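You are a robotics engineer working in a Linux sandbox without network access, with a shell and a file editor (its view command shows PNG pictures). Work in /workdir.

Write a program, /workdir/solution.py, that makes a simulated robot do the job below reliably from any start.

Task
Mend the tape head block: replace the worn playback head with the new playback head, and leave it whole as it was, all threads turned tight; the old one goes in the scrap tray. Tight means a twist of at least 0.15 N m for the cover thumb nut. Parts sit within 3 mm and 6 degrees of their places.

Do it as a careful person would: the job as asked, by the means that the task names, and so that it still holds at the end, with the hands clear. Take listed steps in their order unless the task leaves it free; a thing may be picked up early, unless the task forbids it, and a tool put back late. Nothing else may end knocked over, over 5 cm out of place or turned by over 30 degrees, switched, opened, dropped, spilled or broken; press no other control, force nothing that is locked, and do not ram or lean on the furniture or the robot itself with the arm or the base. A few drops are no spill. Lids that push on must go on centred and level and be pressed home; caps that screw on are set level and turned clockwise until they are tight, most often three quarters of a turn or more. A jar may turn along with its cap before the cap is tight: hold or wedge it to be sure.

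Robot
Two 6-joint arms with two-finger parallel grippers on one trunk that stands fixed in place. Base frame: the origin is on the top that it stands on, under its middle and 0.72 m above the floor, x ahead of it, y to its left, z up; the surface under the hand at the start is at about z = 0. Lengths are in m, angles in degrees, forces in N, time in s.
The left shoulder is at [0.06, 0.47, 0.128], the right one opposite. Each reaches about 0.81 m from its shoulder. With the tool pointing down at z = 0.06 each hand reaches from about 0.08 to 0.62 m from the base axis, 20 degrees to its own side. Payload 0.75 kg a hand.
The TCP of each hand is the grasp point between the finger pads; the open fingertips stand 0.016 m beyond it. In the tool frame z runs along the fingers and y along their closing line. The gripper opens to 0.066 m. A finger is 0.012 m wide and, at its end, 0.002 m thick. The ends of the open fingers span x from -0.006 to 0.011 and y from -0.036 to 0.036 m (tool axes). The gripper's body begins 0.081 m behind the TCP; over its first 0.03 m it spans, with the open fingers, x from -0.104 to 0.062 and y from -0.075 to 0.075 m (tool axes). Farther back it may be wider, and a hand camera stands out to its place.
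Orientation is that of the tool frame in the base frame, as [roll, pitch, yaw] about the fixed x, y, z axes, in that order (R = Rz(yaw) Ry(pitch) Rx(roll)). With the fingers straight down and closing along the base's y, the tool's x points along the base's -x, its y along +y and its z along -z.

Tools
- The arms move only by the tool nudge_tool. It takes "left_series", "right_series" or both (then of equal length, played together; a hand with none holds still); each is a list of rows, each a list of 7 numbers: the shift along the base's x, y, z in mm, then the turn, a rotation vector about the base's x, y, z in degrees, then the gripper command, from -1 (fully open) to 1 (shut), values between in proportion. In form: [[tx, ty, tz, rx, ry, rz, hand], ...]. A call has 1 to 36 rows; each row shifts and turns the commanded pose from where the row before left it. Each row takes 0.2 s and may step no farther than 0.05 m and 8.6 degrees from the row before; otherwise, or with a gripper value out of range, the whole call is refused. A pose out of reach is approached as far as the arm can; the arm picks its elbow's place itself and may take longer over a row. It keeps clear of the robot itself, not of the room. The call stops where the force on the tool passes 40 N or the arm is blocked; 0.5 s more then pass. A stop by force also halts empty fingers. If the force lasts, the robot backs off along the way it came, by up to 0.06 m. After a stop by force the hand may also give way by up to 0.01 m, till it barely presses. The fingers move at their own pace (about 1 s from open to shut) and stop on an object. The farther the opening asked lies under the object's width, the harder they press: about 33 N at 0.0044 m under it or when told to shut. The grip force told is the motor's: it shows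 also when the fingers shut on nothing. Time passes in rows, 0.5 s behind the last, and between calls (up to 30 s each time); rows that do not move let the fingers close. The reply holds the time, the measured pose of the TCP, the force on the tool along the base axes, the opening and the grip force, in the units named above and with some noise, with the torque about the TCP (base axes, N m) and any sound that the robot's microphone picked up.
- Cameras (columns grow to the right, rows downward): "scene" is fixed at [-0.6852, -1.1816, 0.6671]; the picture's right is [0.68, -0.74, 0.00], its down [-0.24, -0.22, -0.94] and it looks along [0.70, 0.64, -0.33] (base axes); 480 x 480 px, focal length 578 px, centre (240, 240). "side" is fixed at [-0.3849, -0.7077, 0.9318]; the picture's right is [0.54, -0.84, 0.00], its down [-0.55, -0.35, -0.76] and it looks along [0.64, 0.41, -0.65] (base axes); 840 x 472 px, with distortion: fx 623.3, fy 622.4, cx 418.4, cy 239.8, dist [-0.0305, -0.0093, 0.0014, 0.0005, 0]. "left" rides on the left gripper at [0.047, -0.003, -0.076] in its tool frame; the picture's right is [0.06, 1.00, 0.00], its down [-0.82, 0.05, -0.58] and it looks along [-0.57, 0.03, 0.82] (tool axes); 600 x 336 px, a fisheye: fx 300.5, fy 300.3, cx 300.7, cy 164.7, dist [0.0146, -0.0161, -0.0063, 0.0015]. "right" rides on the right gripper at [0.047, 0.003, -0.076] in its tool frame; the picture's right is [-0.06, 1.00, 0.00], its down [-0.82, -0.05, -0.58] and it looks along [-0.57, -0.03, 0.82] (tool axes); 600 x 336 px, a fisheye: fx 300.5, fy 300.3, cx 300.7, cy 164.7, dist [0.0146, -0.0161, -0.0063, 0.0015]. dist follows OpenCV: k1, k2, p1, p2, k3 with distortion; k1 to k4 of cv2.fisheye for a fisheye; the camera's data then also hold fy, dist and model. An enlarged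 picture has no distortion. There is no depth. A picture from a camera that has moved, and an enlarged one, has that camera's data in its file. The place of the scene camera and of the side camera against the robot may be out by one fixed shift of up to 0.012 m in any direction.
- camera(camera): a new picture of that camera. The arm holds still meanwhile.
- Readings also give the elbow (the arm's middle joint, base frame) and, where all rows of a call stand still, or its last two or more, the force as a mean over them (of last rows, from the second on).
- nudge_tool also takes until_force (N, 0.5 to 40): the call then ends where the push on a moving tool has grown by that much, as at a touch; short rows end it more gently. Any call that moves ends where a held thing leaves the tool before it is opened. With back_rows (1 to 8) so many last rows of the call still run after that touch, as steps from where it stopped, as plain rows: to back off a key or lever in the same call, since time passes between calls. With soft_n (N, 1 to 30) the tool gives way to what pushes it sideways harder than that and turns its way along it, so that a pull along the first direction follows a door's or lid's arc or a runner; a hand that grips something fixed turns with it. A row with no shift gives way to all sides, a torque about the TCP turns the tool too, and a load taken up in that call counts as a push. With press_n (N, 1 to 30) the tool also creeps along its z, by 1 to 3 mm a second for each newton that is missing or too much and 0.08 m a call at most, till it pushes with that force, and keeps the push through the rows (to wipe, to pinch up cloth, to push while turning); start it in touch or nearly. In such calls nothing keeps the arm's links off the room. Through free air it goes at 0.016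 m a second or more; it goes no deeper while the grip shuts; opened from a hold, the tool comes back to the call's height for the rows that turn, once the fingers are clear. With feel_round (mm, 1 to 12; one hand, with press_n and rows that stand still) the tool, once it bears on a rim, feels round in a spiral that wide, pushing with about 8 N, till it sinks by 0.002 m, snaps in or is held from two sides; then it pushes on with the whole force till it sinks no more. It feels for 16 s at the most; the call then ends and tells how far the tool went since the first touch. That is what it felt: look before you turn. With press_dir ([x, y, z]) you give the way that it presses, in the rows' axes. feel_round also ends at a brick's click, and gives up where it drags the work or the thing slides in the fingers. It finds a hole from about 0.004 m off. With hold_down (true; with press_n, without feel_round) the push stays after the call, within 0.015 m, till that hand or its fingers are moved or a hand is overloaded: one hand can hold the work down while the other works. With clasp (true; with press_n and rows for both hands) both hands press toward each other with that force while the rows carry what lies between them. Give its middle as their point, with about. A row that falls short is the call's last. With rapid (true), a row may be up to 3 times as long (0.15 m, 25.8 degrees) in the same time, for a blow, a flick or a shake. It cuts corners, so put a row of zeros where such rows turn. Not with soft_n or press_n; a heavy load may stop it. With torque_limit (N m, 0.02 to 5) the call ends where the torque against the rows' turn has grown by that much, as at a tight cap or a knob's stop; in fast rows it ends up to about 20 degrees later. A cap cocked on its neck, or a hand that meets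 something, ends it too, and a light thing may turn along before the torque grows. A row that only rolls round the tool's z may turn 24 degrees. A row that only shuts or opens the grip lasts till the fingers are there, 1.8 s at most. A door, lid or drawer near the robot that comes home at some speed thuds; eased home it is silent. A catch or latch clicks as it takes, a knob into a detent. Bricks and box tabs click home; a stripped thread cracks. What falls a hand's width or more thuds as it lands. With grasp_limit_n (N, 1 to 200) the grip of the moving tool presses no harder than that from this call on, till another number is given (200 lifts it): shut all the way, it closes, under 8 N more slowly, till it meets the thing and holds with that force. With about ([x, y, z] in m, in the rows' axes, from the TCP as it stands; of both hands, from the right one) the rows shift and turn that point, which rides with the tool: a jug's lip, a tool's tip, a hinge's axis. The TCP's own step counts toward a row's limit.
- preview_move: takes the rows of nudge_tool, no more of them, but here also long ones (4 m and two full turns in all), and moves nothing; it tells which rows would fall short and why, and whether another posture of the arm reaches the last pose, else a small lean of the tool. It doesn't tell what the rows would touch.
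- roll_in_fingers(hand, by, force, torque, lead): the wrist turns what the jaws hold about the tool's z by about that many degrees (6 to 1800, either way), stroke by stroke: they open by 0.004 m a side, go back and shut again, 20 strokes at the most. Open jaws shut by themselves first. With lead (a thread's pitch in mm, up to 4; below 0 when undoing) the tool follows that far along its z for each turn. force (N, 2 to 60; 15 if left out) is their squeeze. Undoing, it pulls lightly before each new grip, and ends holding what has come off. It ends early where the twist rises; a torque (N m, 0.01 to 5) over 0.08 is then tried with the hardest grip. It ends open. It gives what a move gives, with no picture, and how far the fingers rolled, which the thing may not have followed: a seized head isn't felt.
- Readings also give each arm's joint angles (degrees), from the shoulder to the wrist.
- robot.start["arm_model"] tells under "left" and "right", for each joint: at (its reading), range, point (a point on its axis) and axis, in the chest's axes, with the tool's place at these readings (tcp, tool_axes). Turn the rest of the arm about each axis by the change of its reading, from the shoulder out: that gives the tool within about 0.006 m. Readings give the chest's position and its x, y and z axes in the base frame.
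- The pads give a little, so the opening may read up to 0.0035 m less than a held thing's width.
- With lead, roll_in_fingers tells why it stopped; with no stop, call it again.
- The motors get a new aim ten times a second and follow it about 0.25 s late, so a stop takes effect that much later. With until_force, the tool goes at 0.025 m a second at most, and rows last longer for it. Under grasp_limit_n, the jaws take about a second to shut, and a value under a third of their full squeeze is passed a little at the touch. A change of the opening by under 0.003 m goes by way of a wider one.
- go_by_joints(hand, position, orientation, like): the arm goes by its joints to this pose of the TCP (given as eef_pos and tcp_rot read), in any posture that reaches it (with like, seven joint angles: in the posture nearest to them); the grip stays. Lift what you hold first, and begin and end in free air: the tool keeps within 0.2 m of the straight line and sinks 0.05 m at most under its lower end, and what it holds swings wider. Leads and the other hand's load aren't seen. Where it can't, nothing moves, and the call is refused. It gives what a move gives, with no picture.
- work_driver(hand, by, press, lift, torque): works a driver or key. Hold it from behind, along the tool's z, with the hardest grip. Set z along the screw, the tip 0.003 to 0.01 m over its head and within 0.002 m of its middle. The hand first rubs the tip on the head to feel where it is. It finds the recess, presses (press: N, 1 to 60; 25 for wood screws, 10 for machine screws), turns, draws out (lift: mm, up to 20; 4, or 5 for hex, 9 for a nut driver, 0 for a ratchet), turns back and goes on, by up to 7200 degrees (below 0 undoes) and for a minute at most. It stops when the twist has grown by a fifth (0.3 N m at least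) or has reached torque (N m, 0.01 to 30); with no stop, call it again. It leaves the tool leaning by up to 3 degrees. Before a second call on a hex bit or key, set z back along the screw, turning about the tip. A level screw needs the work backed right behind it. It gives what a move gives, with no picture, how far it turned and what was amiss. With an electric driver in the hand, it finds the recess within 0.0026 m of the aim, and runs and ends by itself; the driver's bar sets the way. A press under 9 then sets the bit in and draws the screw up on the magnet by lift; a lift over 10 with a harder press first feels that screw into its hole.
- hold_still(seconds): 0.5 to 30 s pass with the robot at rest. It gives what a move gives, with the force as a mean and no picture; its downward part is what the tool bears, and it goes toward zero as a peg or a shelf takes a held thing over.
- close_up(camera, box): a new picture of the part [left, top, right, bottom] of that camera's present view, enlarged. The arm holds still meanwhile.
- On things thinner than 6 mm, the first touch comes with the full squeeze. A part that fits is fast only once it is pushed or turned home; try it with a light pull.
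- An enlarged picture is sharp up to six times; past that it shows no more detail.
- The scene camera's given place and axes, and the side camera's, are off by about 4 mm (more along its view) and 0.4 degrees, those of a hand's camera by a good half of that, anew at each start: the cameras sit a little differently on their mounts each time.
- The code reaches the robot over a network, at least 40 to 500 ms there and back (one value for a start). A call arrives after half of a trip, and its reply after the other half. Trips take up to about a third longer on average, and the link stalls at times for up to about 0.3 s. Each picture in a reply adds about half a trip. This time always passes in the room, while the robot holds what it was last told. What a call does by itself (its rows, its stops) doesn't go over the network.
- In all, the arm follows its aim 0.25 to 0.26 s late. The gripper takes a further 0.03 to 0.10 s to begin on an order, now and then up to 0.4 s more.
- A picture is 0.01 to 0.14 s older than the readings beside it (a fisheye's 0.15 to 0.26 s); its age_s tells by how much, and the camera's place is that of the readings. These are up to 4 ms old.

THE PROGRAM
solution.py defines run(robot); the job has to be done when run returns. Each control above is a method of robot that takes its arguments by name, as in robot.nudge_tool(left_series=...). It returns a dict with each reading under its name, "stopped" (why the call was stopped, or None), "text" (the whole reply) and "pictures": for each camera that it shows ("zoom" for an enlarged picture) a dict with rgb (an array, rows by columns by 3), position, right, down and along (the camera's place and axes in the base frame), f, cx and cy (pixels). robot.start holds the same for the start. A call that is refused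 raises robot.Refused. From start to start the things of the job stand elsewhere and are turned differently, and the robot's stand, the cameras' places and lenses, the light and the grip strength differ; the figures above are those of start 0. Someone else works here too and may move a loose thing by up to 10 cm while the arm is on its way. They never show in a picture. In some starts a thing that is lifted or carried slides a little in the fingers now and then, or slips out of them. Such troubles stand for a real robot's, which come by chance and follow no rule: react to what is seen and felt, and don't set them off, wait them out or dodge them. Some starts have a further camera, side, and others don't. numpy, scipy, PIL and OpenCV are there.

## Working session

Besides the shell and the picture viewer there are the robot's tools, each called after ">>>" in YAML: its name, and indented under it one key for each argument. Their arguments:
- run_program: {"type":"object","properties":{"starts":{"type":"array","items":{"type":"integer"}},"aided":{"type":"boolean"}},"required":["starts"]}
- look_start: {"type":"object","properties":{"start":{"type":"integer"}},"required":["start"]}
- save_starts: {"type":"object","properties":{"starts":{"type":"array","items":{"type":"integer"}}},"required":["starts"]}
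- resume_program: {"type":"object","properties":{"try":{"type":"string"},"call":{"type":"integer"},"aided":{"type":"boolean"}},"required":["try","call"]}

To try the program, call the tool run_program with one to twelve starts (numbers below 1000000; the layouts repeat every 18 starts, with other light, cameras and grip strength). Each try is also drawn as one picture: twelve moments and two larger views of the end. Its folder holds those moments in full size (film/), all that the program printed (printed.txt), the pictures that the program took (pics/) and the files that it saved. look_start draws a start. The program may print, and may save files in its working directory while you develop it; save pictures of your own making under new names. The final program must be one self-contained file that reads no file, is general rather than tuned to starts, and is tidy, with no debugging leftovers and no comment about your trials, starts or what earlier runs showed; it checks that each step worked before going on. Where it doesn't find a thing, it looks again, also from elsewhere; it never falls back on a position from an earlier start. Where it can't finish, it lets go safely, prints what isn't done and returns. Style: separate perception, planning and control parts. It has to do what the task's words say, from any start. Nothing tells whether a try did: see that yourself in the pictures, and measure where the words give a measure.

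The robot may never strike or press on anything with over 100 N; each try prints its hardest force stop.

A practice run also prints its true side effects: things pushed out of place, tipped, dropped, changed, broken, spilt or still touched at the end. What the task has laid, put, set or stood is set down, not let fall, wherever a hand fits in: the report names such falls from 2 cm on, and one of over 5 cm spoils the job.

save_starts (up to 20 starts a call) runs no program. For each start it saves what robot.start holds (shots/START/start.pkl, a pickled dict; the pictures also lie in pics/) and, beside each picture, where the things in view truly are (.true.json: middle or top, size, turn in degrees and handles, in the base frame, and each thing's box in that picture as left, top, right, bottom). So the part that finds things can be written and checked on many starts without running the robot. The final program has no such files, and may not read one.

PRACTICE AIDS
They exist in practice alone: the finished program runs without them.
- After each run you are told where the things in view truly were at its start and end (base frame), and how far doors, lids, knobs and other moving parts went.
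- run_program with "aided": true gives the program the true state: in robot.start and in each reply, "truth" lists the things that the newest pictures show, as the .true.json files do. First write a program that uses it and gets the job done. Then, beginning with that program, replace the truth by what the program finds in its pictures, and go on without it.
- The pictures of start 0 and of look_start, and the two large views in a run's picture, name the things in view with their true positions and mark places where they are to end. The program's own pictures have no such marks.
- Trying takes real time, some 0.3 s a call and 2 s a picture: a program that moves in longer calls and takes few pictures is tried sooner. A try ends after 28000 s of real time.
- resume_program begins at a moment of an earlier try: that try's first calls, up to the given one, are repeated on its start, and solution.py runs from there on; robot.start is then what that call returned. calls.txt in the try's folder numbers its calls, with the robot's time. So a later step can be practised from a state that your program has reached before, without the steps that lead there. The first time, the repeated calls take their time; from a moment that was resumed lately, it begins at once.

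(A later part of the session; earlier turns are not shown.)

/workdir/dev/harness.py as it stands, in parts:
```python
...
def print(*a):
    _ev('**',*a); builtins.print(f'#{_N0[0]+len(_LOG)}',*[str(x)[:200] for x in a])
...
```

View /workdir/runs/046_start329/film.png

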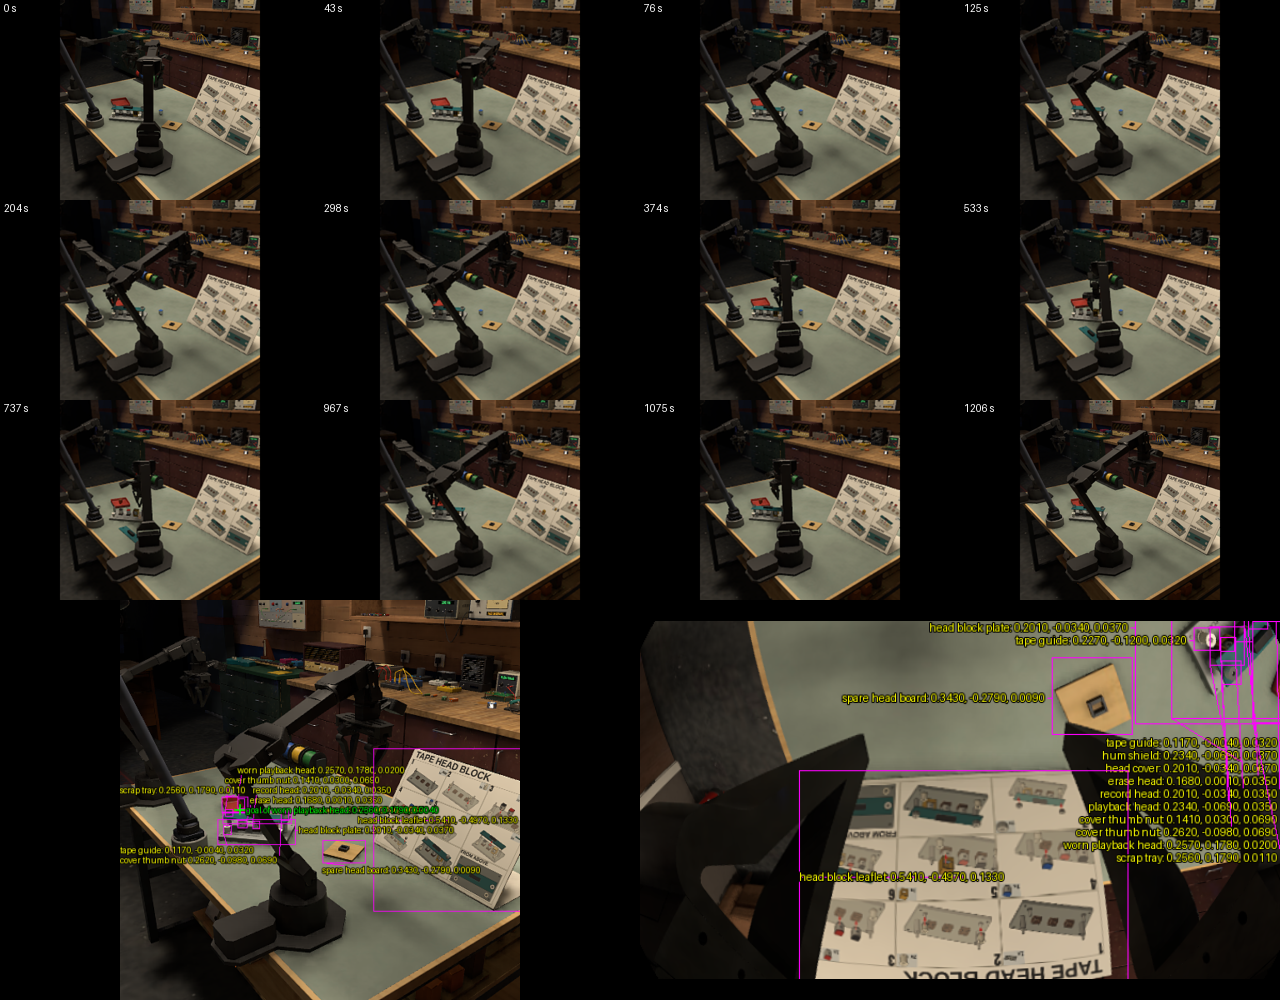

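View /workdir/runs/046_start331/film.png

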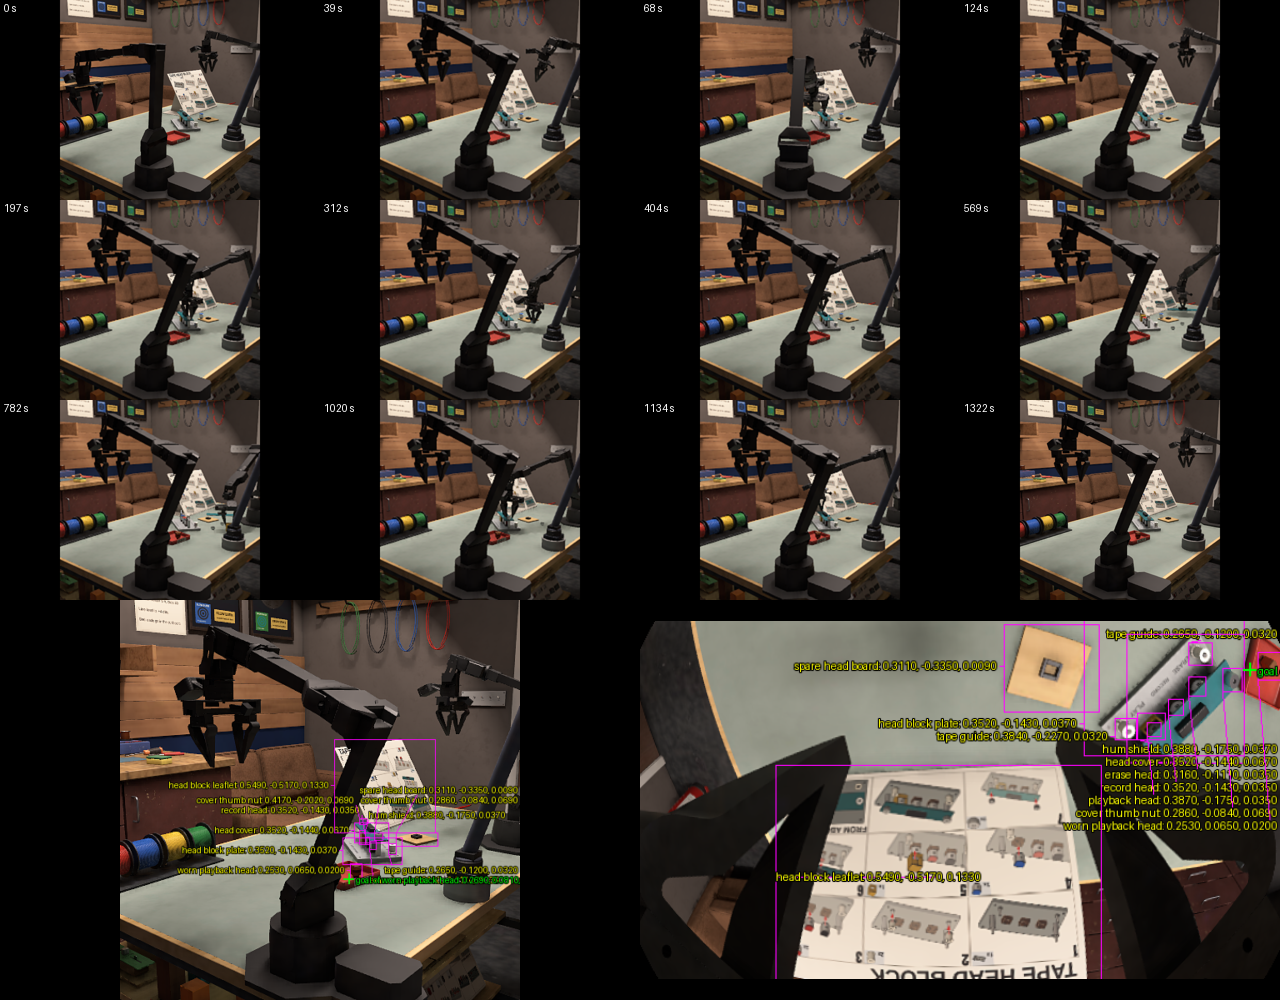

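```bash
cd /workdir; cp solution.py dev/solution_046.py; ls runs/046_start329 runs/046_start329/film; grep -n -i -E "left the tool|thud|crack" runs/046_start*/calls.txt | cut -c1-220 | head -20; sed -n 1,5p runs/046_start329/calls.txt | cut -c1-250
```

```text
runs/046_start329:
calls.txt
film
film.png
pics
printed.txt
solution.py

runs/046_start329/film:
00_0s.png
01_43s.png
02_76s.png
03_125s.png
04_204s.png
05_298s.png
06_374s.png
07_533s.png
08_737s.png
09_967s.png
10_1075s.png
11_1206s.png
1 1.1 s go_by_joints
2 2.1 s go_by_joints
3 4.9 s nudge_tool
4 7.7 s nudge_tool
5 9.8 s nudge_tool
```

```bash
cd /workdir && ls runs/046_start329/pics | tail -4; python - <<'P'
import glob,cv2,numpy as np
tiles=[]
for s in range(324,336):
    f=sorted(glob.glob(f'runs/046_start{s}/pics/*.png'))
    for k in (-3,-1):
        im=cv2.imread(f[k]); im=cv2.resize(im,(320,269),interpolation=cv2.INTER_AREA)
        cv2.putText(im,str(s),(5,20),0,0.7,(0,255,255),2); tiles.append(im)
cv2.imwrite('/tmp/end046.png',np.vstack([np.hstack(tiles[i:i+6]) for i in range(0,24,6)]))
P
```

```text
538_zoom.json
538_zoom.png
540_zoom.json
540_zoom.png
```

View /tmp/end046.png

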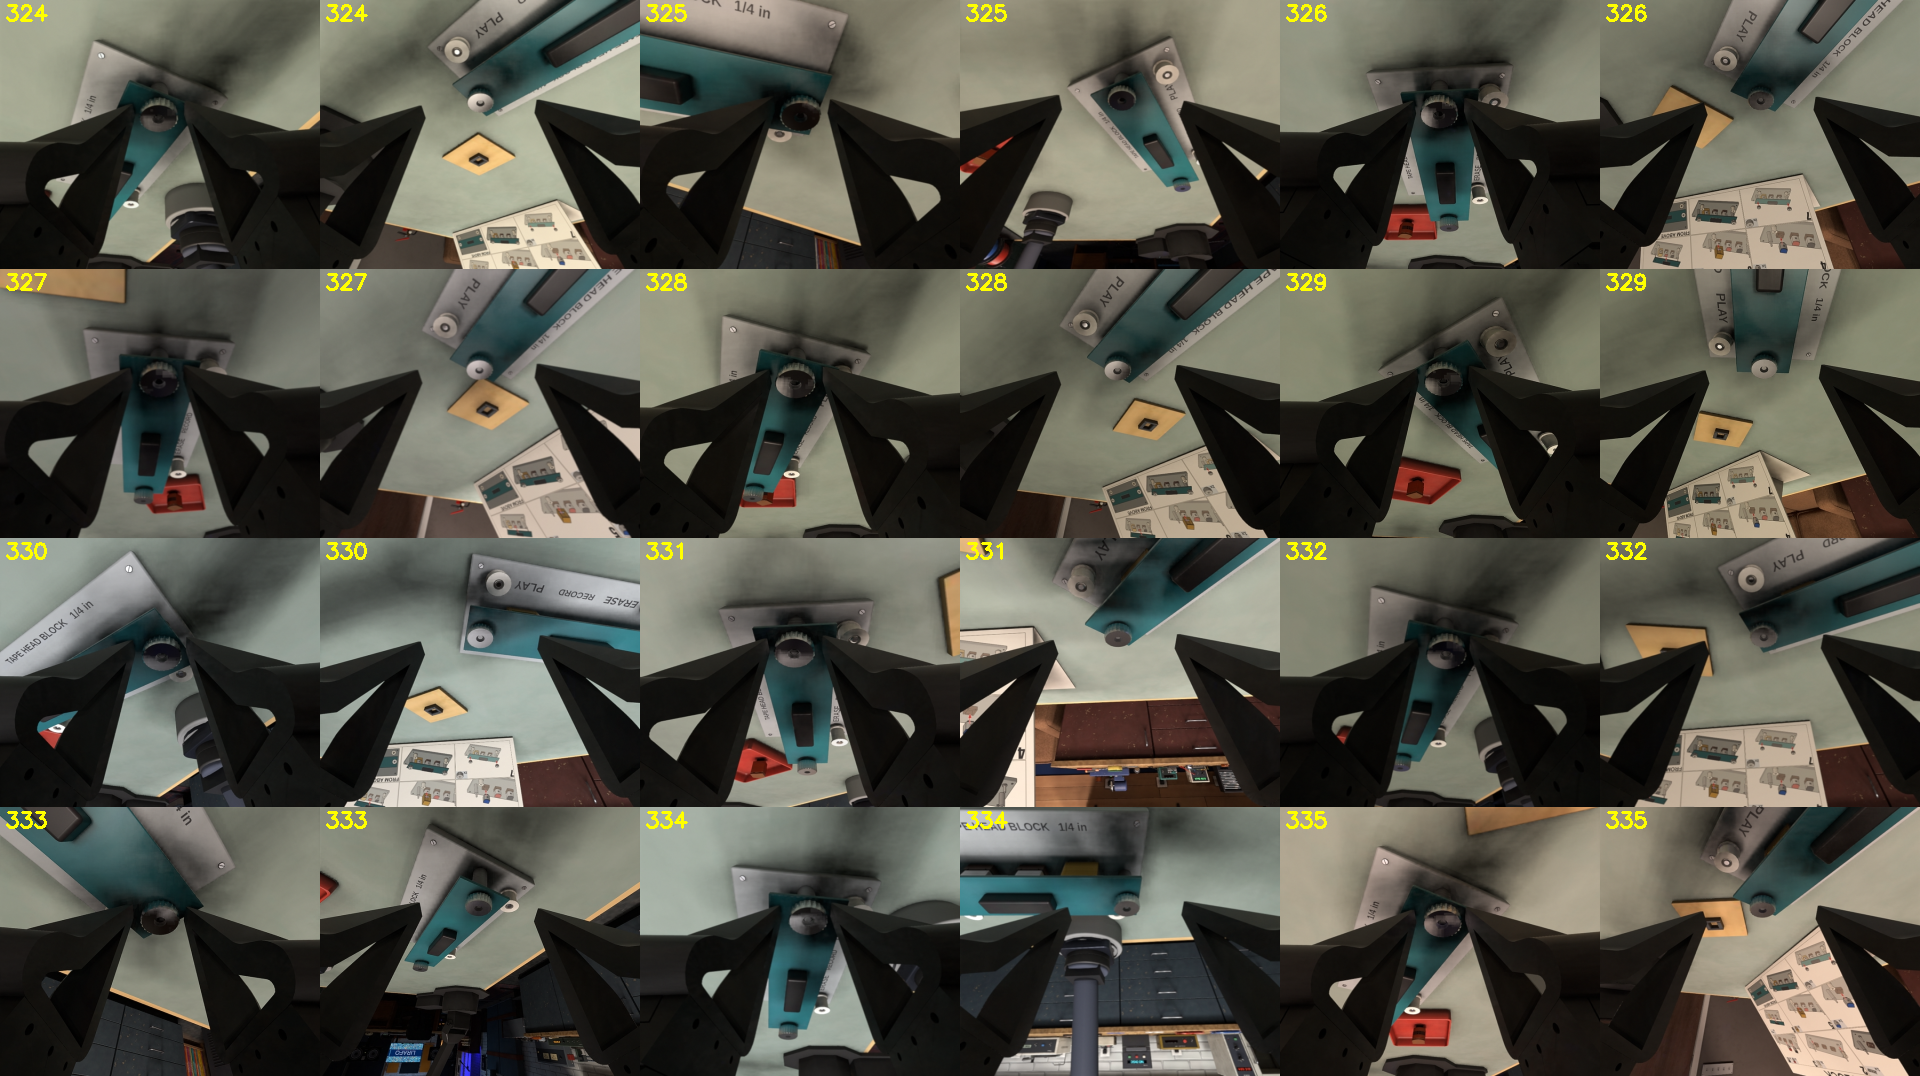

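```bash
cd /workdir && cat > /tmp/mont.py <<'P'
import glob,cv2,numpy as np,sys,os
run,a,b,out=sys.argv[1],int(sys.argv[2]),int(sys.argv[3]),sys.argv[4]
f=sorted(glob.glob(f'runs/{run}/pics/*_zoom.png')); print(len(f)); f=f[a:b]
tiles=[]
for x in f:
    im=cv2.resize(cv2.imread(x),(200,168),interpolation=cv2.INTER_AREA); cv2.putText(im,os.path.basename(x)[:3],(3,14),0,0.5,(0,255,255),1); tiles.append(im)
while len(tiles)%9: tiles.append(tiles[0]*0)
cv2.imwrite(out,np.vstack([np.hstack(tiles[i:i+9]) for i in range(0,len(tiles),9)]))
P
python /tmp/mont.py 046_start329 -58 -22 /tmp/m329.png; python /tmp/mont.py 046_start326 -30 -3 /tmp/m326.png; python /tmp/mont.py 046_start327 -48 -21 /tmp/m327.png; python /tmp/mont.py 046_start331 44 62 /tmp/m331.png
```

```text
112
120
123
105
```

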